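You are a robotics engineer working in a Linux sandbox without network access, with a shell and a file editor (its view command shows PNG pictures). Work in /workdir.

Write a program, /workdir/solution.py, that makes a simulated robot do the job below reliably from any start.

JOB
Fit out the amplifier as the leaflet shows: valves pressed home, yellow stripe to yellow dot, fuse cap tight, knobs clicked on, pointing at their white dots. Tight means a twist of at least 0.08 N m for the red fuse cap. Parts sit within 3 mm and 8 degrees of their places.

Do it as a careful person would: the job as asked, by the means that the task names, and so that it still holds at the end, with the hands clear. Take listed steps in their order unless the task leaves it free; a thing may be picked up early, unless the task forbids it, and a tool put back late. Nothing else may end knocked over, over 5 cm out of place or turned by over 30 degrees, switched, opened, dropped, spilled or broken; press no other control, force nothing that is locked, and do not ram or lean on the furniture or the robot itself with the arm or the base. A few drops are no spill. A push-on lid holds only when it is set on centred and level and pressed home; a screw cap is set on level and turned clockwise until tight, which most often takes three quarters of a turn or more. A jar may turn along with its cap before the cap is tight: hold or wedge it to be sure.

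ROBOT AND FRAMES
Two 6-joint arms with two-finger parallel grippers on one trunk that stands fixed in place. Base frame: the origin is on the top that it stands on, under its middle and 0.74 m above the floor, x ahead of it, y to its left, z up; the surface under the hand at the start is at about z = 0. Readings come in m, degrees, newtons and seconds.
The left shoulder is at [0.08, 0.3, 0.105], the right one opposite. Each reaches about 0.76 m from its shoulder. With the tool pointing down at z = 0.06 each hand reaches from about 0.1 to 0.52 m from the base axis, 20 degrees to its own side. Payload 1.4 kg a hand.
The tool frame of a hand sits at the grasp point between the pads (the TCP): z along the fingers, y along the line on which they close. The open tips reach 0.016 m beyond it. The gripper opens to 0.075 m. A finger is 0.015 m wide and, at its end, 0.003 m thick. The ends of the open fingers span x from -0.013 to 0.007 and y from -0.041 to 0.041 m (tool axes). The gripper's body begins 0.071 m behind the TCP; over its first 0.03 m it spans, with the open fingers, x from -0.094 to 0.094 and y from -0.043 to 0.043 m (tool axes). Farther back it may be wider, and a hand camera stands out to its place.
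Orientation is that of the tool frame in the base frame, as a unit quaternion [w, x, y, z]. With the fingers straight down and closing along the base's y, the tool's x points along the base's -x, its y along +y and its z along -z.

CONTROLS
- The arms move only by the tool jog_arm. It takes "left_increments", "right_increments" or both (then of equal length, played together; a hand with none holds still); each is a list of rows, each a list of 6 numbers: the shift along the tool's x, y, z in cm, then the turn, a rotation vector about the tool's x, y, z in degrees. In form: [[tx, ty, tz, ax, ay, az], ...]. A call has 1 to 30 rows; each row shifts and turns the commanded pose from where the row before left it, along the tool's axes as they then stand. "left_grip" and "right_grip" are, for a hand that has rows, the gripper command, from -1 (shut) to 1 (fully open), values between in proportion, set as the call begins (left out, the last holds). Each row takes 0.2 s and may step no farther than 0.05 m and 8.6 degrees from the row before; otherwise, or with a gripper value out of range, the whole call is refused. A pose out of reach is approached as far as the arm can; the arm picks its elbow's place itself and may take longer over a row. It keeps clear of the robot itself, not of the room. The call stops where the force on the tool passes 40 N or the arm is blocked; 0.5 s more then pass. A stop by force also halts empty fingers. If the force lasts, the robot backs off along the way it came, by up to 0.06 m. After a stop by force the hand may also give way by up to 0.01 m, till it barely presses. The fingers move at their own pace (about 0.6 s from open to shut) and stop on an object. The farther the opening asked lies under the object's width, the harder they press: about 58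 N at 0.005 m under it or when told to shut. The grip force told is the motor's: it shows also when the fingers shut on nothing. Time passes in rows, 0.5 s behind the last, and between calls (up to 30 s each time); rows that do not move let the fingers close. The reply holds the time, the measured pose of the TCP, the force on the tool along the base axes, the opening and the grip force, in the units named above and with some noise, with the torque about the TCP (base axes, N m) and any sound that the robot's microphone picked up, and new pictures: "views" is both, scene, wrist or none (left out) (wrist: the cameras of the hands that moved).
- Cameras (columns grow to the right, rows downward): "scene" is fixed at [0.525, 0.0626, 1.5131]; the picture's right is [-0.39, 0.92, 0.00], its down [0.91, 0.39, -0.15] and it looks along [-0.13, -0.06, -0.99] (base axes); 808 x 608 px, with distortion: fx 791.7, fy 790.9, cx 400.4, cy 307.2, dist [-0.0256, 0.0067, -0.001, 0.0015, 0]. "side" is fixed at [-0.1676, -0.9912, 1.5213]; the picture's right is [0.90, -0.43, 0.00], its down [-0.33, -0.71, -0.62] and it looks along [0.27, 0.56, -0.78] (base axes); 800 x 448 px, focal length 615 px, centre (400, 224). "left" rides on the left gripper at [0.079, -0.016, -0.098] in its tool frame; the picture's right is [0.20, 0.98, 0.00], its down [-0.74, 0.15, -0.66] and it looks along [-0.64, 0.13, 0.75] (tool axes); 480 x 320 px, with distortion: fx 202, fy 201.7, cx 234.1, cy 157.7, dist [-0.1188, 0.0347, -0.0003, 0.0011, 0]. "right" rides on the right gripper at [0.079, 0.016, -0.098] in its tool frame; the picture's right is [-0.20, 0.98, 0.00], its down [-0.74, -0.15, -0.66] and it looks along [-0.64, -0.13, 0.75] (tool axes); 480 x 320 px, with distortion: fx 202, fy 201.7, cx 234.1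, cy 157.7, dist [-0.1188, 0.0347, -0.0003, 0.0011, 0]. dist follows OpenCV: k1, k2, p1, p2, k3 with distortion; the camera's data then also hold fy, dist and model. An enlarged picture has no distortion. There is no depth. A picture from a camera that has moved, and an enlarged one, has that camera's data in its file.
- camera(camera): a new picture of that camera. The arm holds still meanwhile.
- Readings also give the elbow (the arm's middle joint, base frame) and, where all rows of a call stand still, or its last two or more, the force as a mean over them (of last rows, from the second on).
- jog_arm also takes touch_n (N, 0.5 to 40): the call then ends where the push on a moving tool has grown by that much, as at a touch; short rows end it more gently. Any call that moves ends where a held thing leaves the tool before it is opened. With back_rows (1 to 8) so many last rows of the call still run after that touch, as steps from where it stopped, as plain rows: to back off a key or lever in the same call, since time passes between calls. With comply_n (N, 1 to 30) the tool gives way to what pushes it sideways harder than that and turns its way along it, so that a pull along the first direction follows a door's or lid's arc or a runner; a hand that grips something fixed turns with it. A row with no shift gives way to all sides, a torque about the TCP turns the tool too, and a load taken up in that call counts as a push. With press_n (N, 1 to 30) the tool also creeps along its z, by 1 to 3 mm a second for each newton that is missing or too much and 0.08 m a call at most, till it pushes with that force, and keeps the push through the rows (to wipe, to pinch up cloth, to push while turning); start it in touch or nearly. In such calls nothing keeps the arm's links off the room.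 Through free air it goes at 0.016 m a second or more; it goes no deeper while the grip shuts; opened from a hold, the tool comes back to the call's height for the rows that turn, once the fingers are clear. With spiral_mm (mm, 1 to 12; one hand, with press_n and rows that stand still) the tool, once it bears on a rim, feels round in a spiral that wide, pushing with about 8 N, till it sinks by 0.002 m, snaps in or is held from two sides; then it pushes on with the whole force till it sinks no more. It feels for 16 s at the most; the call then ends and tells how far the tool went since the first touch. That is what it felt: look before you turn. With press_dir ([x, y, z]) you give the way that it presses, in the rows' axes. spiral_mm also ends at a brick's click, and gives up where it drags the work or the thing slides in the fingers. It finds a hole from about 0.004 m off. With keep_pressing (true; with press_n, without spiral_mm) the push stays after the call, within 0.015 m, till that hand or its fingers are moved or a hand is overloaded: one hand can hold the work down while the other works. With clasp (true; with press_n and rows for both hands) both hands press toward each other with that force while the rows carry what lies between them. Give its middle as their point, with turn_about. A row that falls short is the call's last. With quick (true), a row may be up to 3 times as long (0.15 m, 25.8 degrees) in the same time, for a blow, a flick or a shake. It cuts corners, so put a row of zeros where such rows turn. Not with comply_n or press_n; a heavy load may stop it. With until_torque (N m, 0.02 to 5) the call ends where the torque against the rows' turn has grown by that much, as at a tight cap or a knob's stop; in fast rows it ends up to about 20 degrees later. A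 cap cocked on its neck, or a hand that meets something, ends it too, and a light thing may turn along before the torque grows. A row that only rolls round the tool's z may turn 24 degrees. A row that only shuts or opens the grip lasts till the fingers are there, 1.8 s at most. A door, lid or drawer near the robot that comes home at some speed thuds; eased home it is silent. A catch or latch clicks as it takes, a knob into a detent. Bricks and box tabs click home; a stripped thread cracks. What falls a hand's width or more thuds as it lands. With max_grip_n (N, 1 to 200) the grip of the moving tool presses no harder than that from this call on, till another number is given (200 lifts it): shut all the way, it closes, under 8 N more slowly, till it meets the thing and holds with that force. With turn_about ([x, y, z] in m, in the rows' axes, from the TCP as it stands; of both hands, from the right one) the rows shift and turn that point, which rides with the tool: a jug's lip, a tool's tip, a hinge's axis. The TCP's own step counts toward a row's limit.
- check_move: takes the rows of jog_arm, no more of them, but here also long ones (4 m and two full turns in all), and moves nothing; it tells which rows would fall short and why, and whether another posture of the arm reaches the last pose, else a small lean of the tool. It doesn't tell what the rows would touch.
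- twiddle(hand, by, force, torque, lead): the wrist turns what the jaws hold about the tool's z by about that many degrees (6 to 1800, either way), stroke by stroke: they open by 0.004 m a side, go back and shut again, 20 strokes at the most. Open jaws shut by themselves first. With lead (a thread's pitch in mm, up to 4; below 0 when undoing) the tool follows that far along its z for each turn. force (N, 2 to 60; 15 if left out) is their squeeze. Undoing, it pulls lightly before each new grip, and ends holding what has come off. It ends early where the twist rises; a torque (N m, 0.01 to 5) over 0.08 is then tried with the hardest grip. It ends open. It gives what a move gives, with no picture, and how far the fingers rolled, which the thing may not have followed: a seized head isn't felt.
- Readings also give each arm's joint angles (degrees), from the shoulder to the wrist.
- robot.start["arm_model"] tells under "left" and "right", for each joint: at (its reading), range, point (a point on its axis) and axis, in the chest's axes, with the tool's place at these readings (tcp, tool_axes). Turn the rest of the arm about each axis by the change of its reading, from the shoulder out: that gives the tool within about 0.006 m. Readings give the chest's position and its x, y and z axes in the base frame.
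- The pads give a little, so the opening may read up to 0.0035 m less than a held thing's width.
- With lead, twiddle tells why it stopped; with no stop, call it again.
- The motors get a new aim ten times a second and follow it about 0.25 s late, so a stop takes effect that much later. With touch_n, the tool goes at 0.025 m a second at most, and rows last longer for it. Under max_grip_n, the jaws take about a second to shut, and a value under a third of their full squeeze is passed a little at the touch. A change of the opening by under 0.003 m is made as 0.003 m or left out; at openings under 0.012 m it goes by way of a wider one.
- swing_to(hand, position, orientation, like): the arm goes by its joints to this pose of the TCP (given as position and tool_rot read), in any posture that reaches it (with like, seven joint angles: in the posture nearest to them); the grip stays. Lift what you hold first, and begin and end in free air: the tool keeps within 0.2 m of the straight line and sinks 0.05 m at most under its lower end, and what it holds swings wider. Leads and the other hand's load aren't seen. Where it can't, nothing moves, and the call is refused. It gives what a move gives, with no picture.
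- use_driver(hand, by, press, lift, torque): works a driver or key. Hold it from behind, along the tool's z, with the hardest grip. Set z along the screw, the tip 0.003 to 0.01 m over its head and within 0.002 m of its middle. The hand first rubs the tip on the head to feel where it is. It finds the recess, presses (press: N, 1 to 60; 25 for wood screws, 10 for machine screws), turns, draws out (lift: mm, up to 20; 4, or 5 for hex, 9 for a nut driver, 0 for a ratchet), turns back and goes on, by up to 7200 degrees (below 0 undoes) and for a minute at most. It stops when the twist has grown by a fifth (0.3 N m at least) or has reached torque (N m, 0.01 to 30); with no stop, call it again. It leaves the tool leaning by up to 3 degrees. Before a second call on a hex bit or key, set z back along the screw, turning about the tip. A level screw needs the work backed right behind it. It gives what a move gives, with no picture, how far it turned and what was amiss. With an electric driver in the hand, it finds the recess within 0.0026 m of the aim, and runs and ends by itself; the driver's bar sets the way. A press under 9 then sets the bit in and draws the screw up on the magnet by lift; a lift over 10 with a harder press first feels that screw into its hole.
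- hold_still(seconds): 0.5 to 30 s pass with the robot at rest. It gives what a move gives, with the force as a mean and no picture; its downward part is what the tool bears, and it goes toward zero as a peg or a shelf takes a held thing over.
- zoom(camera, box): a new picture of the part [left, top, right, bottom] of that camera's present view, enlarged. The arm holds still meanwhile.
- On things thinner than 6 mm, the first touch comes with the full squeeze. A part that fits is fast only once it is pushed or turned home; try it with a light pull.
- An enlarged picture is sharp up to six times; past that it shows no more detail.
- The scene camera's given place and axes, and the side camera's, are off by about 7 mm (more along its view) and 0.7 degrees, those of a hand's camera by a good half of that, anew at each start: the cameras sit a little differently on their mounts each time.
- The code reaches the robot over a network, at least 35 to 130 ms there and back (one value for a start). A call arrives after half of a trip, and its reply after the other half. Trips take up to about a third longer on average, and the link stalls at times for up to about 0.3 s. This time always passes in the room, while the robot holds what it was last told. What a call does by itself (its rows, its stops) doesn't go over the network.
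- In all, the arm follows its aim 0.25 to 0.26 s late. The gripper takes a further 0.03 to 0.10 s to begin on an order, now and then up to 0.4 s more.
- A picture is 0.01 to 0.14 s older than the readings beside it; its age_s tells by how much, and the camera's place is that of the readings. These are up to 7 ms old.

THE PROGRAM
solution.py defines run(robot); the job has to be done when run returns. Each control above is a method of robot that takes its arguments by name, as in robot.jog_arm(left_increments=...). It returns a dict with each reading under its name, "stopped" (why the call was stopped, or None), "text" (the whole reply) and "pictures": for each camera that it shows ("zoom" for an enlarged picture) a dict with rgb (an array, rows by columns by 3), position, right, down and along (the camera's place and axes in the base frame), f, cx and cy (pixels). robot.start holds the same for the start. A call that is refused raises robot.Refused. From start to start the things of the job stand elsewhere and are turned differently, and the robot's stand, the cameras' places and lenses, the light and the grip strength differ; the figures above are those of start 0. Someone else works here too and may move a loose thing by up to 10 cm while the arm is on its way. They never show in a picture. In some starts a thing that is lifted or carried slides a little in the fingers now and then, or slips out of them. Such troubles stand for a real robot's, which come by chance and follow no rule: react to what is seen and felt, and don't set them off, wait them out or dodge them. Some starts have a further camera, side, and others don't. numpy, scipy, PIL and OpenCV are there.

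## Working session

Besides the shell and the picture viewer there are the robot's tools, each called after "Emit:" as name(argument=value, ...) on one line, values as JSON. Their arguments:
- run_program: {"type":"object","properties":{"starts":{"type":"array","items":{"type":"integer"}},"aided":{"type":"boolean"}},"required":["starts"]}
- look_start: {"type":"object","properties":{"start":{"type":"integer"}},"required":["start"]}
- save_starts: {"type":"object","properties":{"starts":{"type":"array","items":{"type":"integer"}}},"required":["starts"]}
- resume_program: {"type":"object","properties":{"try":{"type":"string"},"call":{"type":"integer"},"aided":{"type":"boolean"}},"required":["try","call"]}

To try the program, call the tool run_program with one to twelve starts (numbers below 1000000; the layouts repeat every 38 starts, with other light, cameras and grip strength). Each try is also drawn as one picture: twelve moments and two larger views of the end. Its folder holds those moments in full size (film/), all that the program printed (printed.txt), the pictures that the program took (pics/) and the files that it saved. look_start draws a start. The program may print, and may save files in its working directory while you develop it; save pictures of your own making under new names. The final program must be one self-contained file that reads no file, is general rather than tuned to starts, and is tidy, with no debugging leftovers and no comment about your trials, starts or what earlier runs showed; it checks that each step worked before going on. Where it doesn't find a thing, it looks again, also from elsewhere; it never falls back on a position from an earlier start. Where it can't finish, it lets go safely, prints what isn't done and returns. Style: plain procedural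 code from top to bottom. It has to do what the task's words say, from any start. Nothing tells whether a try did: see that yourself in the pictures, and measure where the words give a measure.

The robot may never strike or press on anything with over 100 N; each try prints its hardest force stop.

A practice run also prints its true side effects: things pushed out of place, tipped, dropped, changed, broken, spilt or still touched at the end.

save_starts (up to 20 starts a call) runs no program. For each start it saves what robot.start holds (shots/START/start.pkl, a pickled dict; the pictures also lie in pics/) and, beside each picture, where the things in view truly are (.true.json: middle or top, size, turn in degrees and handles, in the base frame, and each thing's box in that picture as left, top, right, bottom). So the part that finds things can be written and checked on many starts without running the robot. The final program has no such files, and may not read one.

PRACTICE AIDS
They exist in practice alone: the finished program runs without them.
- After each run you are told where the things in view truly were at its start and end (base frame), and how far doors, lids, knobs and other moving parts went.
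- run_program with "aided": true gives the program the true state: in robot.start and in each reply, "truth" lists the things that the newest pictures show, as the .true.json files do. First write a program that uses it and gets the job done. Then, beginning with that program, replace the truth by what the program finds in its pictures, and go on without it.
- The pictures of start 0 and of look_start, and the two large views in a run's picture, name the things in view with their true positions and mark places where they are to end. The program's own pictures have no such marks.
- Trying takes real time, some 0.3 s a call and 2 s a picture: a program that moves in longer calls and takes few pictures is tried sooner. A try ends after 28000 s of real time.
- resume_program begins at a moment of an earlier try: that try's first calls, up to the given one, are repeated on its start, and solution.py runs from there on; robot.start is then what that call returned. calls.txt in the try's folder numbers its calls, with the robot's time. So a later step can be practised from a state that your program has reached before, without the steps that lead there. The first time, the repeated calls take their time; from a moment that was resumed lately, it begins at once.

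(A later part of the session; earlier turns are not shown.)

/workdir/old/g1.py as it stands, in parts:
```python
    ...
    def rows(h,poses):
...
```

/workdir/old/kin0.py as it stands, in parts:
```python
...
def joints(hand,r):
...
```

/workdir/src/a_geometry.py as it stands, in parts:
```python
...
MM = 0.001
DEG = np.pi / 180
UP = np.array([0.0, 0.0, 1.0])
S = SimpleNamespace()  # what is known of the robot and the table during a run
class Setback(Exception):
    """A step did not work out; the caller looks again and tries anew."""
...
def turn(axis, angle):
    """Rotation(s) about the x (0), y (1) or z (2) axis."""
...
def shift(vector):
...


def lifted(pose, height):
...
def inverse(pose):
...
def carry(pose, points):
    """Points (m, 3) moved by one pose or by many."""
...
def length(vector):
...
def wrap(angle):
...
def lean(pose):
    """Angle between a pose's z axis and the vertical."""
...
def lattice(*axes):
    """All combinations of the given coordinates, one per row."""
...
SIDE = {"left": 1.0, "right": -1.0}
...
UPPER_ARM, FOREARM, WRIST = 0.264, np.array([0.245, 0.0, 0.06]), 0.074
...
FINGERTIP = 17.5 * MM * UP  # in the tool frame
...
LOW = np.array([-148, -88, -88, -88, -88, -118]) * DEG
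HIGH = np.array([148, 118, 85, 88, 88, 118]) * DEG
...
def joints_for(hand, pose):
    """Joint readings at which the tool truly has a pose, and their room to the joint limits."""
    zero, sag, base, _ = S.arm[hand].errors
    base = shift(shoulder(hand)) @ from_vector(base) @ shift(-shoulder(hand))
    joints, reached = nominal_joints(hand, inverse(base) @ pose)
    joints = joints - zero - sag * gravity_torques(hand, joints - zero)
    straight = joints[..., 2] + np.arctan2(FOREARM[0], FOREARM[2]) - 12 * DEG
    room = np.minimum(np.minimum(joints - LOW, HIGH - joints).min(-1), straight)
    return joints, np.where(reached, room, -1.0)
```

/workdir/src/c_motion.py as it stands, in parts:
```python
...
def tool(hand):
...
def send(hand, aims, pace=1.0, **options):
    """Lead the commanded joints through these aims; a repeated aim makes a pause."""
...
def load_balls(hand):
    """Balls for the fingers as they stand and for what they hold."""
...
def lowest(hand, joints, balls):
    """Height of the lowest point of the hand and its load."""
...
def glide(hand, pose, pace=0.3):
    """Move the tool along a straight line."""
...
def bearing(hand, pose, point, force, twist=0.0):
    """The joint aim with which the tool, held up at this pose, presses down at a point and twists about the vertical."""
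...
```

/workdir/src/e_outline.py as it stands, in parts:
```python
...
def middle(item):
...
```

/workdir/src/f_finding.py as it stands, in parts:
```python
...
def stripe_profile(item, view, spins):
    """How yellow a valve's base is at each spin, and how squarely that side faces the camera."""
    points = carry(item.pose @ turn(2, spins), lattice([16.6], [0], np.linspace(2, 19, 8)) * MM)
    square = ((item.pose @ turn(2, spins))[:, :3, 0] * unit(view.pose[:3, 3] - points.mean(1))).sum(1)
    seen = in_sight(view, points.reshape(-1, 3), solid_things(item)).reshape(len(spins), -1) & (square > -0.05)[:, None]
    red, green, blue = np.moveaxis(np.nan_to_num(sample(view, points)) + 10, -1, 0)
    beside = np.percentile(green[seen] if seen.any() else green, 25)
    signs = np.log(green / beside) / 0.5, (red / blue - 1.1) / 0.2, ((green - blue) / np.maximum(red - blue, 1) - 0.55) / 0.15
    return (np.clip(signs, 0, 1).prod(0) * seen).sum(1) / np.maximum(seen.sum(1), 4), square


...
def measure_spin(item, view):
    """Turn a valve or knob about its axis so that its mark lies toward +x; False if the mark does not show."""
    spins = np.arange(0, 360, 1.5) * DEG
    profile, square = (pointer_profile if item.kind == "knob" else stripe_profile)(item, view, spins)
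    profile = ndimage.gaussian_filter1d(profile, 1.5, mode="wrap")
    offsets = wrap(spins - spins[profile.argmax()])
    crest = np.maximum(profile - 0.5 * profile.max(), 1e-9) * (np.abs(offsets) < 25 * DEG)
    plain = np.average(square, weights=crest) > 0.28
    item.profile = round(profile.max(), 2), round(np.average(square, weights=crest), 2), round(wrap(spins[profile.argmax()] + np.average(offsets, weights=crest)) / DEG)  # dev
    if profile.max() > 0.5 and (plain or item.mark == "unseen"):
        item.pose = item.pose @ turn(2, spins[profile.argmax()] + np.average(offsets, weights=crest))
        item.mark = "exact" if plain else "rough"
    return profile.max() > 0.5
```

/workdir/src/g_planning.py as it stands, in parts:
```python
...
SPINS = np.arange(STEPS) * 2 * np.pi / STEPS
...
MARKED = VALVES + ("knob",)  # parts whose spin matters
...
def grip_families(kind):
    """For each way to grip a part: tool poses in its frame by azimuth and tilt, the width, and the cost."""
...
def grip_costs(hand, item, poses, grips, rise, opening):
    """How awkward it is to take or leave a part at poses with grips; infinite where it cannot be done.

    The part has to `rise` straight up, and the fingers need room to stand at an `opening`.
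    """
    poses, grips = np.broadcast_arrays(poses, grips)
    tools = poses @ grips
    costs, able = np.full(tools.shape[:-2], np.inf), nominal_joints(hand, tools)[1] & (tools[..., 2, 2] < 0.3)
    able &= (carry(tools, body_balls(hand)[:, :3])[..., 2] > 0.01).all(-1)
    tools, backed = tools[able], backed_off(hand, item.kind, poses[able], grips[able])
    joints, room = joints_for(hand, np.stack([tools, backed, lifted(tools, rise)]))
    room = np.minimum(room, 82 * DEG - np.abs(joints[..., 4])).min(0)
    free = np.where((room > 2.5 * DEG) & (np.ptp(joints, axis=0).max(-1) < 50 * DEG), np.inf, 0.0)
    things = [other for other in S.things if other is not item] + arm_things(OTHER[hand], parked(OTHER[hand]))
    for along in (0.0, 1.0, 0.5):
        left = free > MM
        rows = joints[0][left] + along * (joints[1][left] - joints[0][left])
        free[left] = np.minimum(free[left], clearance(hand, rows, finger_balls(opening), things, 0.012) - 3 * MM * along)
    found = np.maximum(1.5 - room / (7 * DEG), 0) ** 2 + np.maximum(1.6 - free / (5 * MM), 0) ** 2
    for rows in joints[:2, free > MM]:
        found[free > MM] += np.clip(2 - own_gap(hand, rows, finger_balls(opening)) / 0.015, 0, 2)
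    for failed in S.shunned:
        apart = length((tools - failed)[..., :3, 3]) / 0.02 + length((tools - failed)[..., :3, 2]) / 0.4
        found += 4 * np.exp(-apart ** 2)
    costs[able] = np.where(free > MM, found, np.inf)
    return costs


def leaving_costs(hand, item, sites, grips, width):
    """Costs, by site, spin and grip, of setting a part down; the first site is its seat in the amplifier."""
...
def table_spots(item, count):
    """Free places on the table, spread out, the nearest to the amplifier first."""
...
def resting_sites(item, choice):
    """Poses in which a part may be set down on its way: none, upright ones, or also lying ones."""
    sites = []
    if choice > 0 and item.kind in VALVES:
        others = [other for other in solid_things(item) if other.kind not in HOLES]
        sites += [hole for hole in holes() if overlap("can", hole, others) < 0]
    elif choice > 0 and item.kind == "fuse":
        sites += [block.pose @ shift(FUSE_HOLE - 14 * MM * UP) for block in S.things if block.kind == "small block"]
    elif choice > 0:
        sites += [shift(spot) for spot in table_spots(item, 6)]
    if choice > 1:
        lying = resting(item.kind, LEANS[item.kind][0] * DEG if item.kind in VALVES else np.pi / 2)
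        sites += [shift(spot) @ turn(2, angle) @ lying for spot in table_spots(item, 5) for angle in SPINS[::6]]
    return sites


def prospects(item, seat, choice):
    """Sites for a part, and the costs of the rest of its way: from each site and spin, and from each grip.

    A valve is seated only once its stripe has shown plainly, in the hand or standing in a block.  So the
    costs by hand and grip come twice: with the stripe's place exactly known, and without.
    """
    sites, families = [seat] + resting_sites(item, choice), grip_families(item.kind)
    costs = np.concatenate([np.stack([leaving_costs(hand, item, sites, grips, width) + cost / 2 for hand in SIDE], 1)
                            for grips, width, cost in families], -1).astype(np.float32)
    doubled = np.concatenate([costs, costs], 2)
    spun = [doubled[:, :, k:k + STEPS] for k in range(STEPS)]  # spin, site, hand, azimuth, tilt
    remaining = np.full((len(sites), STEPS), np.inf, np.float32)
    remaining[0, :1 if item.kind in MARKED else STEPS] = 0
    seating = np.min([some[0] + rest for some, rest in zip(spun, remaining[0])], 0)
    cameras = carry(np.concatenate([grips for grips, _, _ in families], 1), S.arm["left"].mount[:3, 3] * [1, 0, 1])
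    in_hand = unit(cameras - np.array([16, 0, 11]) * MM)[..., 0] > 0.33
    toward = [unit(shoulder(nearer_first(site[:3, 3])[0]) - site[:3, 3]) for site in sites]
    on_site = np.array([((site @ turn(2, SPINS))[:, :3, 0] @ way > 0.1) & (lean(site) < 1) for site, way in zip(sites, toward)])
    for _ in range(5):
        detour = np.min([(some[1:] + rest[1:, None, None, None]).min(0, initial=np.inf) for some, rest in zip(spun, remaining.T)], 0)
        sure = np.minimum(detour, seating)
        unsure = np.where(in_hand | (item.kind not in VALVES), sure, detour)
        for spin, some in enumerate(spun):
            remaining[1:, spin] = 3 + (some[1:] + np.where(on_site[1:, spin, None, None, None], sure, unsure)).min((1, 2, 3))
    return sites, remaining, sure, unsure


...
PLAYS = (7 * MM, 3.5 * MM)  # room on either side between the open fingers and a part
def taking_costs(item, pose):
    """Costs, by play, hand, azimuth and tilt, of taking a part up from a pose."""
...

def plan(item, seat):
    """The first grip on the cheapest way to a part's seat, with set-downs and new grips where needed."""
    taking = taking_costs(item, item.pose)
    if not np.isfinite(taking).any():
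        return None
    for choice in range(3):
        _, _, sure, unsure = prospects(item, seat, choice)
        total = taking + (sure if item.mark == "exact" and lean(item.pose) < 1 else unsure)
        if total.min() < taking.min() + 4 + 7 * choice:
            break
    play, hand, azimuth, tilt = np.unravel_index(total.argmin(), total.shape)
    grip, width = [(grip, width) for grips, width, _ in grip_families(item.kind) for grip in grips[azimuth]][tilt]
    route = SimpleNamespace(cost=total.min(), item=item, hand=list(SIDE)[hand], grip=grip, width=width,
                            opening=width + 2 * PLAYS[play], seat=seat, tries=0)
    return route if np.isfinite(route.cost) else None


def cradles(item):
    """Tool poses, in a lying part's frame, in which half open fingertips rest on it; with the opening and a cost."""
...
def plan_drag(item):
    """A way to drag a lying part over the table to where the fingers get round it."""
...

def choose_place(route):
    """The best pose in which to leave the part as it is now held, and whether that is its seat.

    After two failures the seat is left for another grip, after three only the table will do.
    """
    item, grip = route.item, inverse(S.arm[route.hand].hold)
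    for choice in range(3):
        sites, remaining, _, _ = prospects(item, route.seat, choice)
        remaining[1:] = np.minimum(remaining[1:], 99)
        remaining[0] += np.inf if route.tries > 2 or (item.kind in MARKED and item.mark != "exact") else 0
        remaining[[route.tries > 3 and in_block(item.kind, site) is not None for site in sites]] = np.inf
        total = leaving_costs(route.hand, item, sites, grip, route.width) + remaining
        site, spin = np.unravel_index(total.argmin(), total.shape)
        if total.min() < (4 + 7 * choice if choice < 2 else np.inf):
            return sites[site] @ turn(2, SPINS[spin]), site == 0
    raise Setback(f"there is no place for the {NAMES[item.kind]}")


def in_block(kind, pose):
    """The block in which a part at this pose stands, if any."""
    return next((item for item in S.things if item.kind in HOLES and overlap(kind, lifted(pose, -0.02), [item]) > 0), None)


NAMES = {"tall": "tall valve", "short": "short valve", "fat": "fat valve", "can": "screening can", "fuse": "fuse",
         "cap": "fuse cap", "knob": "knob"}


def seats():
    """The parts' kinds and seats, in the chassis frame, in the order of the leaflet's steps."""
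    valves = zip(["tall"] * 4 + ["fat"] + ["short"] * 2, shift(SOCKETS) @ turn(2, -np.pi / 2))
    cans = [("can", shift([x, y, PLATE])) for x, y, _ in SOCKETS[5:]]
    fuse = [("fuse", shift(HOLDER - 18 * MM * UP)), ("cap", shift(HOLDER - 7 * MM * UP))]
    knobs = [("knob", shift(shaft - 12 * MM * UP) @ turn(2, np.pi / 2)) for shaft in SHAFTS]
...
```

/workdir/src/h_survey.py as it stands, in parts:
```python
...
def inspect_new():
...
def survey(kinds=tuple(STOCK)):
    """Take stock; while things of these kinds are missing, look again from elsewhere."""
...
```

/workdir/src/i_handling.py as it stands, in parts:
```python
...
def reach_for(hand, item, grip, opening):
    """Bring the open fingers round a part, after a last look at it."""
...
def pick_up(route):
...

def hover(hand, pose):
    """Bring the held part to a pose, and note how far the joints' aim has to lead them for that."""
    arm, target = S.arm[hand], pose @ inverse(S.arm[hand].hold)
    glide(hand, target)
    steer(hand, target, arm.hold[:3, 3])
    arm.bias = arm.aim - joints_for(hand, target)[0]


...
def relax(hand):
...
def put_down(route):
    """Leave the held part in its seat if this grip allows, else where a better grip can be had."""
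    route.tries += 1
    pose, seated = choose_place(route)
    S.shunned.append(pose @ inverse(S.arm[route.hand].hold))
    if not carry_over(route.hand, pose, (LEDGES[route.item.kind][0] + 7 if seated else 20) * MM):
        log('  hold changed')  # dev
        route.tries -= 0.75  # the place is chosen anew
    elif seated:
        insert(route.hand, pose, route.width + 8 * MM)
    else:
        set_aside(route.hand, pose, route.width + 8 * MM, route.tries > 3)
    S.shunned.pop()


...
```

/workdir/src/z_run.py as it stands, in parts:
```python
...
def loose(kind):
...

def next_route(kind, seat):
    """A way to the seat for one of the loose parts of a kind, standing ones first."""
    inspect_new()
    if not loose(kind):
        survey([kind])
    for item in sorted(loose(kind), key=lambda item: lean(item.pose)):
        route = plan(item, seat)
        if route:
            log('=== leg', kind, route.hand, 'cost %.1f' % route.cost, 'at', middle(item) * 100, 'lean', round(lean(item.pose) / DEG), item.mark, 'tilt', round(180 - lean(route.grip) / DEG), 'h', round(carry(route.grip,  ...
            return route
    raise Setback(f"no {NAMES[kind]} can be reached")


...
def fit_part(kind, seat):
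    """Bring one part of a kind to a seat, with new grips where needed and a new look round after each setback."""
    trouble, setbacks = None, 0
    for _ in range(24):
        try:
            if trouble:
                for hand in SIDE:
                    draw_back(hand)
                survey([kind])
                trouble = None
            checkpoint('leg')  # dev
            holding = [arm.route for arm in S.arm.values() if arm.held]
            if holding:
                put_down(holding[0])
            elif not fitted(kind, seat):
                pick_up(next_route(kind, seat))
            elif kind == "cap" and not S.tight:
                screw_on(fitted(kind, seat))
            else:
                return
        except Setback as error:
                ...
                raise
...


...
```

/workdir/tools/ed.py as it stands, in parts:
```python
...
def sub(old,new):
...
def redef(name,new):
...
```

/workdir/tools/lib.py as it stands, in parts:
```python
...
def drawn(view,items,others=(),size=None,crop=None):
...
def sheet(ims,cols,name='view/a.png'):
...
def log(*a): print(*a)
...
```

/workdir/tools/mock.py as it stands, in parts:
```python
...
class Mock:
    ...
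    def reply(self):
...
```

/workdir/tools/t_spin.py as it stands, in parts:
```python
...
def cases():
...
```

```bash
cd /workdir; export OMP_NUM_THREADS=1 OPENBLAS_NUM_THREADS=1; cat > /tmp/e.py <<'E'
exec(open('tools/ed.py').read())
sub('''    straight = joints[..., 2] + np.arctan2(FOREARM[0], FOREARM[2]) - 12 * DEG
    room = np.minimum(np.minimum(joints - LOW, HIGH - joints).min(-1), straight)
''','''    bend = np.maximum(joints[..., 2] + np.arctan2(FOREARM[0], FOREARM[2]), 0)
    spare_reach = (UPPER_ARM + length(FOREARM)) * (1 - np.cos(bend / 2)) - 2.5 * MM
    room = np.minimum(np.minimum(joints - LOW, HIGH - joints).min(-1), spare_reach / (2.2 * MM) * DEG)
''')
sub('''    The part has to `rise` straight up, and the fingers need room to stand at an `opening`.
    """
    poses, grips = np.broadcast_arrays(poses, grips)
''','''    The part has to `rise` straight up, and the fingers need room to stand at an `opening`.
    Grips that are only planned need more room, as they never come out quite so.
    """
    least_room, least_gap = (0.7 * DEG, 0.2 * MM) if item is S.arm[hand].held and grips.ndim == 2 else (2.5 * DEG, 1.2 * MM)
    poses, grips = np.broadcast_arrays(poses, grips)
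''')
sub('np.where((room > 2.5 * DEG) &','np.where((room > least_room) &')
sub('        left = free > MM\n','        left = free > least_gap\n')
sub('''    for rows in joints[:2, free > MM]:
        found[free > MM] +=''','''    for rows in joints[:2, free > least_gap]:
        found[free > least_gap] +=''')
sub('''        apart = length((tools - failed)[..., :3, 3]) / 0.02 + length((tools - failed)[..., :3, 2]) / 0.4
''','''        apart = np.linalg.norm((tools - failed)[:, :3], axis=1) @ [0, 1, 2, 50]
''')
sub('costs[able] = np.where(free > MM, found, np.inf)','costs[able] = np.where(free > least_gap, found, np.inf)')
sub('''        sites += [shift(spot) @ turn(2, angle) @ lying for''','''        sites += [shift(spot + 2 * MM * UP) @ turn(2, angle) @ lying for''')
sub('''    return sites, remaining, sure, unsure
''','''    return SimpleNamespace(sites=sites, remaining=remaining, seating=seating, sure=sure, unsure=unsure)
''')
redef('plan','''
def plan(item, seat):
    """The first grip on the cheapest way to a part's seat, with set-downs and new grips where needed."""
    taking, known = taking_costs(item, item.pose), item.mark == "exact" and lean(item.pose) < 1
    if not np.isfinite(taking).any():
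        return None
    for choice in range(3):
        ahead = prospects(item, seat, choice)
        total = taking + (ahead.sure if known else ahead.unsure)
        if total.min() < taking.min() + 4 + 7 * choice:
            break
    play, hand, azimuth, tilt = best = np.unravel_index(total.argmin(), total.shape)
    grip, width = [(grip, width) for grips, width, _ in grip_families(item.kind) for grip in grips[azimuth]][tilt]
    direct = (known or item.kind not in MARKED) and ahead.seating[best[1:]] <= ahead.sure[best[1:]]
    route = SimpleNamespace(cost=total.min(), item=item, hand=list(SIDE)[hand], grip=grip, width=width,
                            opening=width + 2 * PLAYS[play], seat=seat, direct=direct, tries=0)
    return route if np.isfinite(route.cost) else None
''')
redef('choose_place','''
def choose_place(route):
    """The best pose in which to leave the part as it is now held, and whether that is its seat.

    After two failures the seat is left for another grip, after three only the table will do.
    """
    item, grip = route.item, inverse(S.arm[route.hand].hold)
    for choice in range(3):
        ahead = prospects(item, route.seat, choice)
        sites, remaining = ahead.sites, ahead.remaining
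        remaining[1:] = np.minimum(remaining[1:], 99)
        remaining[0] += np.inf if route.tries > 2 or (item.kind in MARKED and item.mark != "exact") else 0
        remaining[[route.tries > 3 and in_block(item.kind, site) is not None for site in sites]] = np.inf
        total = leaving_costs(route.hand, item, sites, grip, route.width) + remaining
        site, spin = np.unravel_index(total.argmin(), total.shape)
        if total.min() < (4 + 7 * choice if choice < 2 else np.inf):
            return sites[site] @ turn(2, SPINS[spin]), site == 0
    return any_place(route), False


def any_place(route):
    """A pose in which to leave a part low over the table, leaning as it now hangs in the fingers."""
    hand, item, arm = route.hand, route.item, S.arm[route.hand]
    pose = tool(hand) @ arm.hold
    pose = shift([-pose[0, 3], -pose[1, 3], 3 * MM - lowest(hand, arm.joints, load_balls(hand))]) @ pose
    poses = np.concatenate([shift(spot) @ turn(2, SPINS) @ pose for spot in table_spots(item, 20)])
    costs = grip_costs(hand, item, poses, inverse(arm.hold), 0.02, route.width + 8 * MM)
    if not np.isfinite(costs).any():
        raise Setback(f"there is no place for the {NAMES[item.kind]}")
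    route.tries = max(route.tries, 4)
    return poses[costs.argmin()]
''')
sub('''    pose, seated = choose_place(route)
''','''    pose, seated = choose_place(route)
    if route.direct and not seated:
        S.shunned.append(route.seat @ route.grip)
        route.direct = False
''')
sub('''def hover(hand, pose):''','''def drag(route):
    """Rest the fingertips on a lying part and draw it over the table."""
    hand, item, arm = route.hand, route.item, S.arm[route.hand]
    item.checked = False
    reach_for(hand, item, inverse(item.pose) @ lifted(item.pose @ route.grip, 5 * MM), route.opening)
    start, item.mark = item.pose @ route.grip, "unseen"
    bias = arm.aim - joints_for(hand, lifted(start, 5 * MM))[0]
    poses = lifted(shift(np.outer([0, 0, *np.linspace(0, 1, 6), 1], route.move)) @ start, -2 * MM)
    arm.refuge = None
    send(hand, [bearing(hand, pose, FINGERTIP, 5) + bias for pose in poses], 0.12)
    log('  dragged', route.move * 1000, (tool(hand) - start)[:3, 3] * 1000, S.reply[hand + '_force'])  # dev
    item.pose = shift((tool(hand) - start)[:3, 3] * [1, 1, 0]) @ item.pose
    relax(hand)
    glide(hand, lifted(tool(hand), 0.012))
    S.shunned.append(start)  # in case that the part has not come along


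def hover(hand, pose):''')
redef('next_route','''
def fetch(kind, seat):
    """Take up one of the loose parts of a kind, or first drag it clear if it is wedged."""
    inspect_new()
    if not loose(kind):
        survey([kind])
    options = [(taking_costs(item, item.pose).min(), item) for item in loose(kind)]
    # A leaning valve may topple, and a standing one is in the way of the others.
    options.sort(key=lambda option: option[0] / 2 + np.interp(lean(option[1].pose) / DEG, (5, 12, 45, 80), (0, -2, -2, 2)))
    for cost, item in options:
        route = cost > 3 and lean(item.pose) > 1.2 and plan_drag(item)
        if route and route.cost < 2 * cost:
            log('=== drag', kind, route.hand, 'cost %.1f' % route.cost, 'at', middle(item) * 100, route.move * 1000, (item.pose @ route.grip)[:3, 2], route.opening * 1000)  # dev
            return drag(route)
        route = plan(item, seat)
        if route:
            log('=== leg', kind, route.hand, 'cost %.1f' % route.cost, 'at', middle(item) * 100, 'lean', round(lean(item.pose) / DEG), item.mark, 'tilt', round(180 - lean(route.grip) / DEG), 'h', round(carry(route.grip, 7 * MM * UP)[2] * 1000), 'open', round(route.opening * 1000), 't', round(S.reply['t']))  # dev
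            return pick_up(route)
    raise Setback(f"no {NAMES[kind]} can be reached")
''')
sub('pick_up(next_route(kind, seat))','fetch(kind, seat)')
E
python3 /tmp/e.py; cat tools/t_spin.py; cat tools/dry.py; grep -n "spin\|inspect" runs/036_start53/log.txt | grep -v "spin -\?[0-9]$" | grep "spin -\?[0-9][0-9]" | head -5 | cut -c1-170
```

```text
# stripe measurement against the truth on saved views of standing valves
exec(open('/workdir/tools/lib.py').read());import re
def cases():
    for f in sorted(glob.glob('/workdir/runs/03[3-6]*/log.txt')):
        for l in open(f):
            w=l.split()
            m=re.search(r'lean \d/\d spin (\S+)',l)
            if m and w[1] in('inspect','hold','reach','seated'):
                p=f[:-7]+'v/%s.pkl'%w[0][1:-1]
                if not os.path.exists(p): continue
                v,kind,pose,others,_=pickle.load(open(p,'rb'))
                if kind in VALVES:
                    v.colours={};S.things=[thing(*o) for o in others]
                    yield f.split('/')[-2][-2:]+'/'+w[0][1:-1],w[1],v,thing(kind,pose@turn(2,-int(m[1])*DEG))
if __name__=='__main__' and len(sys.argv)>1:
    spins=np.arange(0,360,1.5)*DEG;rows=[]
    src=open('src/f_finding.py').read();fn=src[src.index('def stripe_profile'):src.index('def pointer_profile')]
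    for name,how,v,it in cases():
        e=carry(inverse(it.pose),v.pose[:3,3])-[0,0,.011];r=[np.degrees(np.arctan2(e[1],e[0])),np.degrees(np.arctan2(e[2],np.hypot(*e[:2])))]
        for rad in('15.6','15.9','16.2','16.6'):
            exec(fn.replace('16.6',rad));profile,square=stripe_profile(it,v,spins)
            profile = ndimage.gaussian_filter1d(profile, 1.5, mode="wrap");offsets = wrap(spins - spins[profile.argmax()])
            crest = np.maximum(profile - 0.5 * profile.max(), 1e-9) * (np.abs(offsets) < 25 * DEG)
            r+=[profile.max(),wrap(spins[profile.argmax()] + np.average(offsets, weights=crest))/DEG]
        rows.append((name,how,it.kind,square[0],*r))
    pickle.dump(rows,open('/tmp/rows.pkl','wb'))
# dry run of work() on the kinematic mock with vision stubbed:  dry.py start
import sys
exec(open('/workdir/tools/lib.py').read());exec(open('/workdir/tools/mock.py').read());exec(open('/workdir/tools/surv.py').read())
i=int(sys.argv[1]);d=glob.glob(f'/workdir/runs/024_start{i}/ck_cal.pkl')[0];vars(S).update(pickle.load(open(d,'rb')))
S.things=pickle.load(open(f'/workdir/data/things{i}.pkl','rb'));S.chassis=S.things[0];S.clicked=False;S.shunned=[];S.ghosts=[];S.calls=0;S.truth=None
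S.tight=False;S.last_seen=np.zeros(3)
for it in S.things:it.home=it.checked=False;it.mark="unseen";it.true=np.random.uniform(0,7)
os.makedirs('/tmp/dry',exist_ok=True);os.chdir('/tmp/dry');exec(open('/workdir/dev/harness.py').read());checkpoint=lambda n:0
for a in S.arm.values():a.aim=a.joints;a.refuge=None
m=Mock(S.reply);S.robot=Counted(m);t0=time.time()
fit_outline=lambda it,*a:(it.pose,.9+.01*(it.kind==getattr(it,'stands_for',it).kind));colour_match=lambda *a:1.
def measure_spin(it,v):
    sq=1 if it.kind=='knob' else (it.pose@turn(2,it.true))[:3,0]@unit(v.pose[:3,3]-carry(it.pose@turn(2,it.true),[.016,0,.011]));it.profile=round(sq,2)
    if sq>.28 or (sq>.05 and it.mark=='unseen'):it.pose=it.pose@turn(2,it.true);it.true=0;it.mark='exact' if sq>.28 else 'rough'
    return sq>.05
inspect0=inspect
def inspect(it):
    b=it.pose@turn(2,it.true);inspect0(it);it.true=heading(inverse(it.pose)@b)
shut0=shut
def shut(hand,kind,width):
    try:shut0(hand,kind,width)
    except Setback:S.shunned=[]
    m.w[hand]=S.arm[hand].opening=width
tap0=tap
def tap(hand,pose,depth,first=()):
    tap0(hand,pose,depth,first)
    if sys._getframe(1).f_code.co_name=='feel_height':send(hand,[aim_for(hand,lifted(pose,-.001))])
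twist0=twist;tw=[0]
def twist(hand,poses):
    tw[0]+=10*len(poses);return twist0(hand,poses)+[0,.3*(tw[0]>1080)]
guarded(work);print('robot time',round(m.t),'calls',m.n,'cpu',round(time.time()-t0))
69:[677] hold 0.62 0.60 apart 9.0  moved [-0.7  0.4 -0.4] [-0.1 -0.7 -0.1] w 27.3 | err [-1.3  3.5  1.3] lean 0/1 spin 23
74:[691] inspect tall 1 [(0.65), (0.34), (0.32)] 0.65 rough ((0.41), (0.05), -156) | err [ 0.9  0.8 -0. ] lean 0/0 spin 23
76:[694] reach tall left 0.63 [-1.5 -0.3 -0. ] | err [-0.6  0.5 -0. ] lean 0/0 spin 23
77:[707] hold 0.66 0.66 apart 0.5  moved [-0.5  0.8  0. ] [-0.5 -1.2  0. ] w 27.3 | err [-1.   1.2  0.6] lean 1/0 spin 23
80:[709] hold 0.68 0.69 apart 0.9  moved [-0.3  0.8  0. ] [-0.3 -1.1  0. ] w 27.3 | err [-1.5  0.3 -0.3] lean 0/2 spin 22
```

```bash
cd /workdir; export OMP_NUM_THREADS=1 OPENBLAS_NUM_THREADS=1; cat > /tmp/sp.py <<'E'
__name__='x'
exec(open('tools/t_spin.py').read().replace('03[3-6]*','0[34][03-6]*'))
spins=np.arange(0,360,1.5)*DEG;rows=[]
src=open('src/f_finding.py').read();fn=src[src.index('def stripe_profile'):src.index('def pointer_profile')];exec(fn.replace('16.6','16.4'))
for name,how,v,it in cases():
    profile,square=stripe_profile(it,v,spins)
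    profile = ndimage.gaussian_filter1d(profile, 1.5, mode="wrap");offsets = wrap(spins - spins[profile.argmax()])
    crest = np.maximum(profile - 0.5 * profile.max(), 1e-9) * (np.abs(offsets) < 25 * DEG)
    rows.append((name,how,it.kind,square[0],profile.max(),np.average(square,weights=crest),wrap(spins[profile.argmax()] + np.average(offsets, weights=crest))/DEG,(profile>.5*profile.max()).sum()*1.5,profile[(np.abs(offsets)>20*DEG)&(np.abs(offsets)<35*DEG)].max()))
pickle.dump(rows,open('/tmp/rows.pkl','wb'))
A=np.array([r[3:] for r in rows]);det=A[:,1]>.5;print(len(A),det.sum())
for lo,hi in((-1,0),(0,.15),(.15,.28),(.28,.36),(.36,.45),(.45,.6),(.6,1)):
    s=det&(A[:,2]>lo)&(A[:,2]<=hi);t=(A[:,0]>lo)&(A[:,0]<=hi);print(lo,hi,s.sum(),'err',np.percentile(np.abs(A[s,3]),[50,90,100]) if s.any() else '','width',np.percentile(A[s,4],[0,10,50,90,100]) if s.any() else '','found',det[t].mean().round(2),t.sum())
for r in rows:
    if r[4]>.5 and abs(r[6])>8: print(r[:3],np.array(r[3:]))
E
python3 /tmp/sp.py
```

```text
584 422
-1 0 6 err [  5.85  71.31 135.34] width [ 7.5   9.75 15.75 24.   28.5 ] found 0.26 200
0 0.15 76 err [ 5.83 57.05 79.68] width [10.5 13.5 22.5 31.5 45. ] found 0.83 42
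0.15 0.28 83 err [ 1.75  4.35 59.21] width [16.5 18.  28.5 34.2 61.5] found 0.96 90
0.28 0.36 35 err [1.54 5.05 7.02] width [16.5 17.1 21.  30.9 42. ] found 1.0 30
0.36 0.45 54 err [ 0.98  3.18 43.56] width [12.   15.   16.5  25.05 33.  ] found 0.98 54
0.45 0.6 93 err [0.61 1.87 2.94] width [12.  13.8 16.5 22.5 42. ] found 1.0 89
0.6 1 75 err [0.58 1.34 2.9 ] width [12.  13.5 18.  20.4 31.5] found 0.99 79
('41/733', 'hold', 'short') [-0.08  0.88  0.03 10.2  15.    0.  ]
('44/315', 'hold', 'tall') [-0.28  0.87  0.16 25.71 25.5   0.2 ]
('44/508', 'hold', 'tall') [ -0.19   0.58   0.18 -59.21  61.5    0.51]
('44/689', 'reach', 'short') [-0.06  0.95  0.    9.68 18.    0.  ]
('44/699', 'hold', 'short') [-0.08  0.97  0.02 10.36 18.    0.  ]
('50/192', 'hold', 'tall') [ 0.55  1.    0.44 -8.01 30.    0.17]
('53/707', 'hold', 'tall') [-0.46  0.57  0.05 63.24 45.    0.12]
('53/709', 'hold', 'tall') [-0.45  0.5   0.04 61.56 22.5   0.17]
('53/796', 'hold', 'tall') [-0.32  0.75  0.41 43.1  24.    0.19]
('53/799', 'hold', 'tall') [-0.32  0.75  0.42 43.56 22.5   0.14]
('53/825', 'hold', 'tall') [-0.69  0.57  0.06 78.11 39.    0.05]
('53/863', 'hold', 'tall') [-0.68  0.51  0.06 78.73 21.    0.08]
('53/865', 'hold', 'tall') [-0.68  0.52  0.07 79.68 22.5   0.1 ]
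('53/895', 'hold', 'tall') [-0.49  0.53  0.03 67.94 21.    0.12]
('53/897', 'hold', 'tall') [-0.49  0.6   0.03 66.93 21.    0.17]
('53/926', 'hold', 'tall') [-0.43  0.54  0.03 56.84 22.5   0.12]
('53/928', 'hold', 'tall') [-0.42  0.53  0.04 57.26 24.    0.19]
('53/954', 'hold', 'tall') [-0.36  0.6   0.03 46.22 22.5   0.18]
('53/956', 'hold', 'tall') [-0.35  0.53  0.03 45.99 21.    0.14]
('53/1322', 'hold', 'short') [ 0.25  1.    0.11 -8.76 19.5   0.  ]
('53/1544', 'seated', 'short') [-0.21  0.85  0.03 17.12 12.    0.  ]
('55/394', 'reach', 'fat') [ 0.1   0.82  0.19  9.21 19.5   0.21]
('55/410', 'hold', 'fat') [ 0.1   0.93  0.21  9.8  22.5   0.25]
('56/269', 'hold', 'tall') [-0.14  1.    0.13 15.65 21.    0.  ]
('56/481', 'hold', 'fat') [ -0.2    0.7   -0.04 135.34  13.5    0.  ]
('57/153', 'hold', 'tall') [-0.06  0.97  0.03 -9.5  22.5   0.21]
('57/155', 'hold', 'tall') [ -0.06   0.97   0.04 -10.23  25.5    0.43]
('57/350', 'hold', 'tall') [-0.18  1.    0.09 15.83 25.5   0.11]
('58/363', 'hold', 'tall') [ -0.07   0.98   0.03 -11.49  22.5    0.23]
('58/365', 'hold', 'tall') [ -0.06   0.97   0.04 -11.72  24.     0.36]
('58/544', 'hold', 'short') [ -0.11   0.94   0.02 -11.79  15.     0.  ]
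('58/595', 'reach', 'short') [-0.1   0.53  0.   10.93 13.5   0.  ]
('58/606', 'hold', 'short') [-0.1   0.64  0.02 11.11 13.5   0.  ]
('58/608', 'hold', 'short') [-0.1   0.51  0.01 10.13 10.5   0.  ]
('59/385', 'hold', 'tall') [-0.25  0.81  0.15 24.06 22.5   0.08]
('60/169', 'hold', 'tall') [ -0.05   0.97   0.06 -10.78  24.     0.27]
('60/171', 'hold', 'tall') [ -0.06   0.99   0.06 -11.6   25.5    0.35]
```

```bash
cd /workdir; export OMP_NUM_THREADS=1 OPENBLAS_NUM_THREADS=1; python3 - <<'E'
import pickle,numpy as np
np.set_printoptions(precision=2,suppress=True)
R=pickle.load(open('/tmp/rows.pkl','rb'));A=np.array([r[3:] for r in R])
s=A[:,0]>.28;print(np.percentile(A[s,1],[0,1,2,5,10,50]));print([(r[:3],round(r[3],2),round(r[4],2)) for r in R if r[3]>.28 and r[4]<.8])
E
cat > /tmp/e.py <<'E'
exec(open('tools/ed.py').read())
sub('lattice([16.6], [0], np.linspace(2, 19, 8))','lattice([16.4], [0], np.linspace(2, 19, 8))')
sub('''    if profile.max() > 0.5 and (plain or item.mark == "unseen"):''','''    shows = profile.max() > (0.5 if item.kind == "knob" else 0.78)
    if shows and (plain or item.mark == "unseen"):''')
sub('    return profile.max() > 0.5\n','    return shows\n')
sub('[:, :3, 0] @ way > 0.1)','[:, :3, 0] @ way > 0.3)')
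E
python3 /tmp/e.py; python3 tools/dry.py 38 2>&1 | tail -3; cut -c1-150 /tmp/dry/log.txt | grep "===\|SETB\|GAVE\|Error" | head -40
```

```text
[0.29 0.68 0.75 0.9  0.98 1.  ]
[(('44/215', 'hold', 'tall'), np.float64(0.45), np.float64(0.75)), (('44/276', 'hold', 'tall'), np.float64(0.6), np.float64(0.8)), (('53/147', 'inspect', 'short'), np.float64(0.69), np.float64(0.71)), (('53/1281', 'hold', 'fat'), np.float64(0.42), np.float64(0.79)), (('56/649', 'reach', 'short'), np.float64(0.36), np.float64(0.29)), (('58/269', 'hold', 'tall'), np.float64(0.59), np.float64(0.76)), (('61/608', 'inspect', 'short'), np.float64(0.71), np.float64(0.38)), (('61/644', 'reach', 'short'), np.float64(0.41), np.float64(0.65)), (('40/115', 'inspect', 'tall'), np.float64(0.71), np.float64(0.75))]
robot time 1197 calls 631 cpu 78
[45] === leg tall left cost 0.1 at [36.  28.   6.3] lean 0 exact tilt 10 h 38 open 43 t 100
[77] === leg tall left cost 5.3 at [27.6 45.7  1.6] lean 93 unseen tilt 67 h 54 open 43 t 153
[102] === leg tall left cost 0.1 at [34.1 29.   6.3] lean 0 exact tilt 10 h 38 open 43 t 192
[133] === leg tall left cost 7.8 at [51.  29.4  1.4] lean 95 exact tilt 90 h 11 open 46 t 237
[156] === leg tall left cost 3.7 at [15.8  0.4  1.7] lean 92 rough tilt 45 h 38 open 43 t 270
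[180] === leg tall left cost 0.3 at [34.7 29.1  6.3] lean 0 exact tilt 10 h 38 open 43 t 305
[211] === leg tall left cost 5.1 at [43.9 42.2  1.5] lean 89 exact tilt 56 h 55 open 43 t 356
[235] === leg tall left cost 0.4 at [27.7 27.4  6.3] lean 0 exact tilt 20 h 38 open 43 t 394
[266] === leg fat left cost 7.4 at [61.2 22.8  2.3] lean 97 exact tilt 67 h 60 open 58 t 446
[291] === leg fat left cost 1.1 at [41.5 35.2  6.9] lean 0 exact tilt 32 h 56 open 58 t 485
[329] === leg short right cost 2.2 at [ 34.2 -20.5   4.7] lean 0 exact tilt 32 h 38 open 42 t 573
[362] === leg short left cost 4.9 at [16.7 20.2  1.7] lean 94 unseen tilt 56 h 38 open 42 t 636
[392] === leg short left cost 0.4 at [27.3 27.5  4.7] lean 0 rough tilt 20 h 38 open 42 t 683
[422] === leg can right cost 2.2 at [ 34.  -35.8   4. ] lean 0 unseen tilt 45 h 52 open 53 t 727
[448] === leg can right cost 1.2 at [ 41.1 -23.5   4. ] lean 0 unseen tilt 32 h 52 open 53 t 768
[473] === leg fuse right cost 2.2 at [ 33.6 -26.5   2. ] lean 0 unseen tilt 20 h 32 open 20 t 800
[494] === leg cap right cost 0.4 at [ 24.1 -30.1   1.3] lean 0 unseen tilt 20 h 21 open 40 t 828
[656] === leg knob right cost 2.7 at [25.1 -2.2  0.9] lean 0 exact tilt 20 h 14 open 38 t 1083
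[685] === leg knob right cost 1.8 at [ 20.7 -13.2   0.9] lean 0 exact tilt 0 h 14 open 38 t 1126
[712] === leg knob right cost 1.7 at [ 20.3 -18.3   0.9] lean 0 exact tilt 0 h 14 open 38 t 1157
```

```bash
cd /workdir; grep -h "inspect" runs/040_start*/log.txt | awk '{for(i=1;i<=NF;i++) if($i ~ /^(exact|rough|unseen)$/ && $(i-1)<0.5) print}' | cut -c1-150; grep -H "inspect" runs/040_start{47,60,68,73}/log.txt | grep "lean [1-5][0-9]/\|/[1-5][0-9]$" | cut -c1-170
```

```text
[133] inspect fat 4 [(0.43)] 0.44 unseen ((0.0), (-0.48), 0) | err [-0.6  0.1 -0.1] lean 98/98
[141] inspect tall 2 [(0.3)] 0.30 unseen ((0.0), (-0.93), 0) | err [  73.5 -942.2  -43.5] lean 89/0
[111] inspect fat 2 [(0.45)] 0.45 exact ((0.85), (0.43), -13) | err [-3.5 -0.8  0.9] lean 98/98
[122] inspect tall 2 [(0.26)] 0.26 unseen ((0.03), (0.99), -158) | err [ 208.6 -129.1   -3.4] lean 84/92
[102] inspect tall 2 [(0.33)] 0.35 rough ((0.59), (0.11), -60) | err [  4.9   9.8 -10.5] lean 30/0
[106] inspect tall 2 [(0.22)] 0.26 unseen ((0.33), (0.33), -60) | err [ 18.2 -30.5 -47.1] lean 67/0
[110] inspect short 2 [(0.25)] 0.28 unseen ((0.0), (-0.95), 0) | err [ -2.3  -9.6 -21.3] lean 98/0
[131] inspect tall 2 [(0.29)] 0.32 unseen ((0.01), (0.61), -177) | err [ -25.8 -407.2    6.2] lean 73/0
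[96] inspect tall 2 [(0.36)] 0.36 exact ((0.52), (0.56), -16) | err [-26.8 196.3   3.3] lean 95/92
[175] inspect can 2 [(0.48)] 0.48 unseen 0 | err [-1.9  0.1 -0.5] lean 0/0
runs/040_start47/log.txt:[125] inspect tall 2 [(0.57)] 0.57 unseen ((0.1), (0.17), 104) | err [-3.9 -0.8  1.1] lean 29/29
runs/040_start60/log.txt:[189] inspect tall 3 [(0.64)] 0.64 unseen ((0.01), (0.73), -54) | err [-1.  -0.1  1.3] lean 21/21
runs/040_start68/log.txt:[105] inspect tall 2 [(0.55)] 0.57 exact ((0.94), (0.3), 6) | err [ 1.6  1.  -0.1] lean 29/28
runs/040_start73/log.txt:[194] inspect short 2 [(0.58)] 0.59 unseen ((0.01), (0.16), 162) | err [ 2.  -0.3 -1. ] lean 31/31
```

```bash
cd /workdir; export OMP_NUM_THREADS=1 OPENBLAS_NUM_THREADS=1; python3 tools/ov.py 040_start69 96; cat tools/ov.py; python3 - <<'E'
exec(open('/workdir/tools/lib.py').read())
V,it,S.things,T,C=pickle.load(open('runs/040_start69/insp_96.pkl','rb'))
F=pickle.load(open(glob.glob('runs/040_start69/final_*.pkl')[0],'rb'))
v=F[0][0];print(middle(it),[t['centre'] for t in F[3] if 'tall' in t['name']])
sheet([drawn(w,[it],size=(480,320)) for w in V]+[cv2.resize(drawn(v,[it],size=(480,480),crop=.6),(480,320))],3)
E
```

```text
# ov.py <run folder> calls...: draw the fits that were saved at these calls
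exec(open('/workdir/tools/lib.py').read());ims=[]
for c in sys.argv[2:]:
    v,kind,pose,others,_=pickle.load(open(f'runs/{sys.argv[1]}/v/{c}.pkl','rb'))
    im=drawn(v,[thing(kind,pose)],[thing(*o) for o in others],(450,300));cv2.putText(im,c+' '+kind,(3,15),0,.5,(255,255,0),2);ims.append(im)
sheet(ims,min(4,len(ims)))
[0.37 0.56 0.02] [[0.249, 0.39, 0.015], [0.43, 0.224, 0.057], [0.437, 0.29, 0.057], [0.383, 0.373, 0.015]]
```

View /workdir/view/a.png

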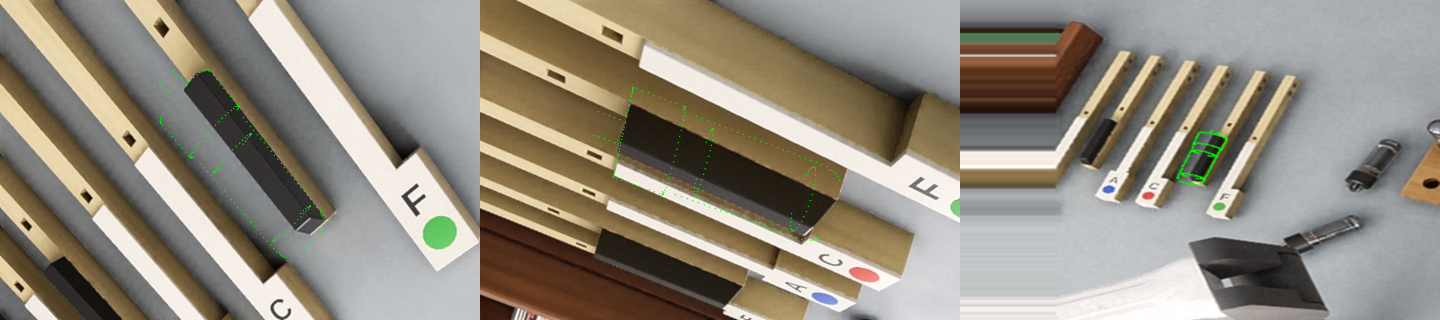

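```bash
cd /workdir; cat > tools/scores.py <<'E'
import glob,re,sys,collections,numpy as np
D=collections.defaultdict(list)
for f in [f for p in sys.argv[1:] for f in glob.glob(f'/workdir/runs/{p}*/log.txt')]:
    for l in open(f):
        m=re.match(r'\[(\d+)\] inspect (\w+) \d \[.*?\] (\S+) .*\| err \[(.*?)\] lean (\d+)/(\d+)',l) or re.match(r'\[(\d+)\] reach (\w+) \w+ (\S+) .*\| err \[(.*?)\] lean (\d+)/(\d+)',l)
        if m: D[l.split()[1],m[2],np.linalg.norm(list(map(float,m[4].split())))<9 and abs(int(m[5])-int(m[6]))<15].append((float(m[3]),f.split('/')[-2][-2:]+'/'+m[1]))
for k in sorted(D):
    v=sorted(D[k]);print(k,len(v),' '.join('%.2f(%s)'%x for x in (v[:5] if k[2] else v[-5:])))
E
python3 tools/scores.py 035 036 040
```

```text
('inspect', 'can', True) 50 0.48(73/175) 0.52(42/134) 0.52(47/137) 0.54(55/130) 0.54(59/183)
('inspect', 'cap', True) 26 0.72(52/128) 0.72(55/684) 0.72(68/124) 0.74(43/159) 0.74(55/132)
('inspect', 'fat', True) 45 0.43(61/472) 0.44(40/133) 0.45(51/111) 0.45(53/143) 0.48(56/112)
('inspect', 'fuse', True) 24 0.58(68/122) 0.59(55/128) 0.60(58/150) 0.61(47/148) 0.61(53/164)
('inspect', 'knob', np.False_) 4 0.20(52/1280) 0.21(52/1214) 0.22(52/1395) 0.24(52/1004)
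('inspect', 'knob', True) 76 0.52(55/120) 0.54(48/136) 0.54(59/165) 0.54(61/127) 0.55(48/140)
('inspect', 'short', np.False_) 1 0.28(67/110)
('inspect', 'short', True) 59 0.51(55/126) 0.53(55/104) 0.55(56/131) 0.55(61/134) 0.57(57/512)
('inspect', 'tall', np.False_) 12 0.30(42/141) 0.32(60/124) 0.32(67/131) 0.35(67/102) 0.36(69/96)
('inspect', 'tall', True) 137 0.40(61/94) 0.43(51/100) 0.43(61/95) 0.48(51/104) 0.48(61/116)
('reach', 'can', True) 14 0.35(55/580) 0.37(53/1588) 0.52(61/726) 0.61(52/631) 0.62(52/594)
('reach', 'cap', np.False_) 1 0.03(55/676)
('reach', 'cap', True) 12 0.68(55/687) 0.69(58/783) 0.71(59/781) 0.73(57/696) 0.74(52/692)
('reach', 'fat', True) 24 0.34(56/392) 0.38(61/479) 0.39(59/467) 0.41(61/439) 0.45(58/430)
('reach', 'fuse', True) 8 0.61(59/726) 0.61(59/754) 0.63(58/718) 0.66(55/651) 0.66(57/616)
('reach', 'knob', np.False_) 1 0.10(59/1029)
('reach', 'knob', True) 19 0.53(59/1001) 0.58(61/970) 0.61(55/920) 0.62(55/887) 0.62(61/1005)
('reach', 'short', True) 27 0.49(57/443) 0.51(59/587) 0.53(55/541) 0.54(57/518) 0.55(58/595)
('reach', 'tall', True) 86 0.43(52/294) 0.47(61/187) 0.47(61/341) 0.50(57/144) 0.51(53/1005)
```

```bash
cd /workdir; grep -c "=== leg" runs/03[0-6]*/log.txt | awk -F: '{s+=$2} END{print s" legs"}'; grep -H "SLID\|LOST\|slipped\|left the\|leaves\|thud\|gone" runs/0[23]*/log.txt | cut -c6-190 | sed 's/log.txt//; s/  */ /g' | head -50
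```

```text
249 legs
028_start38/:[366] hold 0.58 0.71 apart 1.8 SLID moved [0.2 0.4 2.8] [-0.1 3.4 -0.7] w 30.8 | err [ 0.1 -0.5 -0.7] lean 89/91
028_start38/:[402] hold 0.52 0.65 apart 3.6 SLID moved [-0.9 1. 4.1] [-0.7 0.1 -0.6] w 27.3 | err [0.5 2.6 1. ] lean 91/91
028_start38/:[695] hold 0.47 0.64 apart 2.6 SLID moved [-0.2 -0.2 -2.5] [ 0.2 -2.4 -0.2] w 38.1 | err [-3.6 -0.9 1.4] lean 2/1
028_start38/:[741] hold 0.52 0.69 apart 3.7 SLID moved [ 1.1 0.2 -2.8] [-0. -0.1 0. ] w 38.3 | err [-3. -0.4 1.7] lean 0/1
028_start38/:[1593] gone cap 0.07 4.04 | err [ 457.7 -239.4 142.2] lean 32/65
028_start38/:[1816] hold 0.35 0.56 apart 2.5 SLID moved [-1.1 -0.1 -1.8] [ -0. -15.1 -0. ] w 23.0 | err [ 0.5 -3. 1.3] lean 15/1
028_start38/:[1841] hold 0.55 0.60 apart 6.0 SLID moved [ 5.5 -0.1 -3.5] [ 0. 2.7 -0. ] w 24.0 | err [-11.4 2.9 -10.4] lean 23/96
028_start39/:[352] hold 0.57 0.66 apart 9.1 SLID moved [ 4.7 0.3 -7.2] [-0.1 0.4 -0.1] w 27.2 | err [-4.5 2.4 0. ] lean 91/92
028_start39/:[420] hold 0.59 0.65 apart 5.4 SLID moved [-2.2 0.2 -3.7] [-0.4 -3.4 0.1] w 42.8 | err [-1.1 4.2 3.5] lean 2/1 spin 3
028_start39/:[1114] hold 0.48 0.61 apart 2.5 SLID moved [-2.7 -0.5 0.1] [ 0.1 -1.8 -0. ] w 37.0 | err [ 2.4 -3.1 0.5] lean 1/0
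031_start39/:[161] hold 0.53 0.60 apart 13.0 SLID moved [-2.7 -0.2 5.6] [ 0.1 -20.3 0. ] w 22.7 | err [-0.7 -2.1 -7.5] lean 19/0
031_start39/:[180] gone knob 0.21 5.09 | err [ -8.7 -16.9 3.8] lean 0/0 spin 3
031_start39/:[577] hold 0.47 0.64 apart 4.7 SLID moved [-0.4 0.2 -1.9] [-0.1 0.4 0. ] w 22.7 | err [2.9 1.9 2. ] lean 1/0 spin -0
031_start39/:[820] hold 0.55 0.67 apart 3.3 SLID moved [ 1.8 -0.4 -2.1] [ 0.2 5. -0.1] w 22.7 | err [1. 3.8 1.6] lean 4/3 spin 10
032_start38/:[231] !! jog_arm stopped in row 22 (right hand): the held thing left the tool; the commanded pose is now the measured one None
032_start38/:<run_path>.Setback: the right arm stopped: stopped in row 22 (right hand): the held thing left the tool; the commanded pose is now the measured one
033_start41/:[401] gone tall 0.65 6.04 | err [-3. 3.2 -1.7] lean 90/92
033_start41/:[471] !! jog_arm stopped in row 1 (left hand): the held thing left the tool; the commanded pose is now the measured one None
033_start41/:[472] SETBACK the left arm stopped: stopped in row 1 (left hand): the held thing left the tool; the commanded pose is now the measured one
033_start41/:[473] LOST tall
033_start44/:[650] gone short 0.14 0.89 | err [-15.5 -43.1 6.5] lean 0/96 spin -84
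033_start44/:[650] gone can 0.06 4.27 | err [162.8 372.5 17.5] lean 0/0
033_start44/:[838] gone small block 0.76 7.09 | no truth
033_start44/:[839] gone fuse 0.29 0.62 | err [-3.3 4.6 -0. ] lean 0/0
033_start44/:[924] gone can 0.05 1.59 | err [-54.8 147. -34.5] lean 0/0
033_start44/:[1589] gone can 0.14 5.05 | err [19.9 28.8 -0.5] lean 0/0
033_start44/:[1641] gone can 0.09 1.15 | err [ 31.1 -102.8 -0.5] lean 0/0
036_start52/:[907] !! jog_arm stopped in row 11 (left hand): the held thing left the tool; the commanded pose is now the measured one thud
036_start52/:[908] SETBACK the left arm stopped: stopped in row 11 (left hand): the held thing left the tool; the commanded pose is now the measured one
036_start52/:[909] LOST knob
036_start54/:[267] !! jog_arm stopped in row 3 (left hand): the held thing left the tool; the commanded pose is now the measured one None
036_start54/:[268] SETBACK the left arm stopped: stopped in row 3 (left hand): the held thing left the tool; the commanded pose is now the measured one
036_start54/:[269] LOST tall
036_start55/:[682] gone cap 0.02 0.04 | err [-79.3 -5. 0. ] lean 0/0
036_start59/:[673] hold 0.41 0.72 apart 3.4 SLID moved [-3.2 -0.3 1.2] [-0.1 -1.8 0.2] w 37.8 | err [-1.4 -0.3 0.4] lean 4/6
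036_start59/:[1035] gone knob 0.06 1.91 | err [-17.1 8.1 -0. ] lean 0/0 spin -3
036_start60/:[300] gone tall 0.19 2.59 | err [380.2 102.4 -94. ] lean 85/1
```

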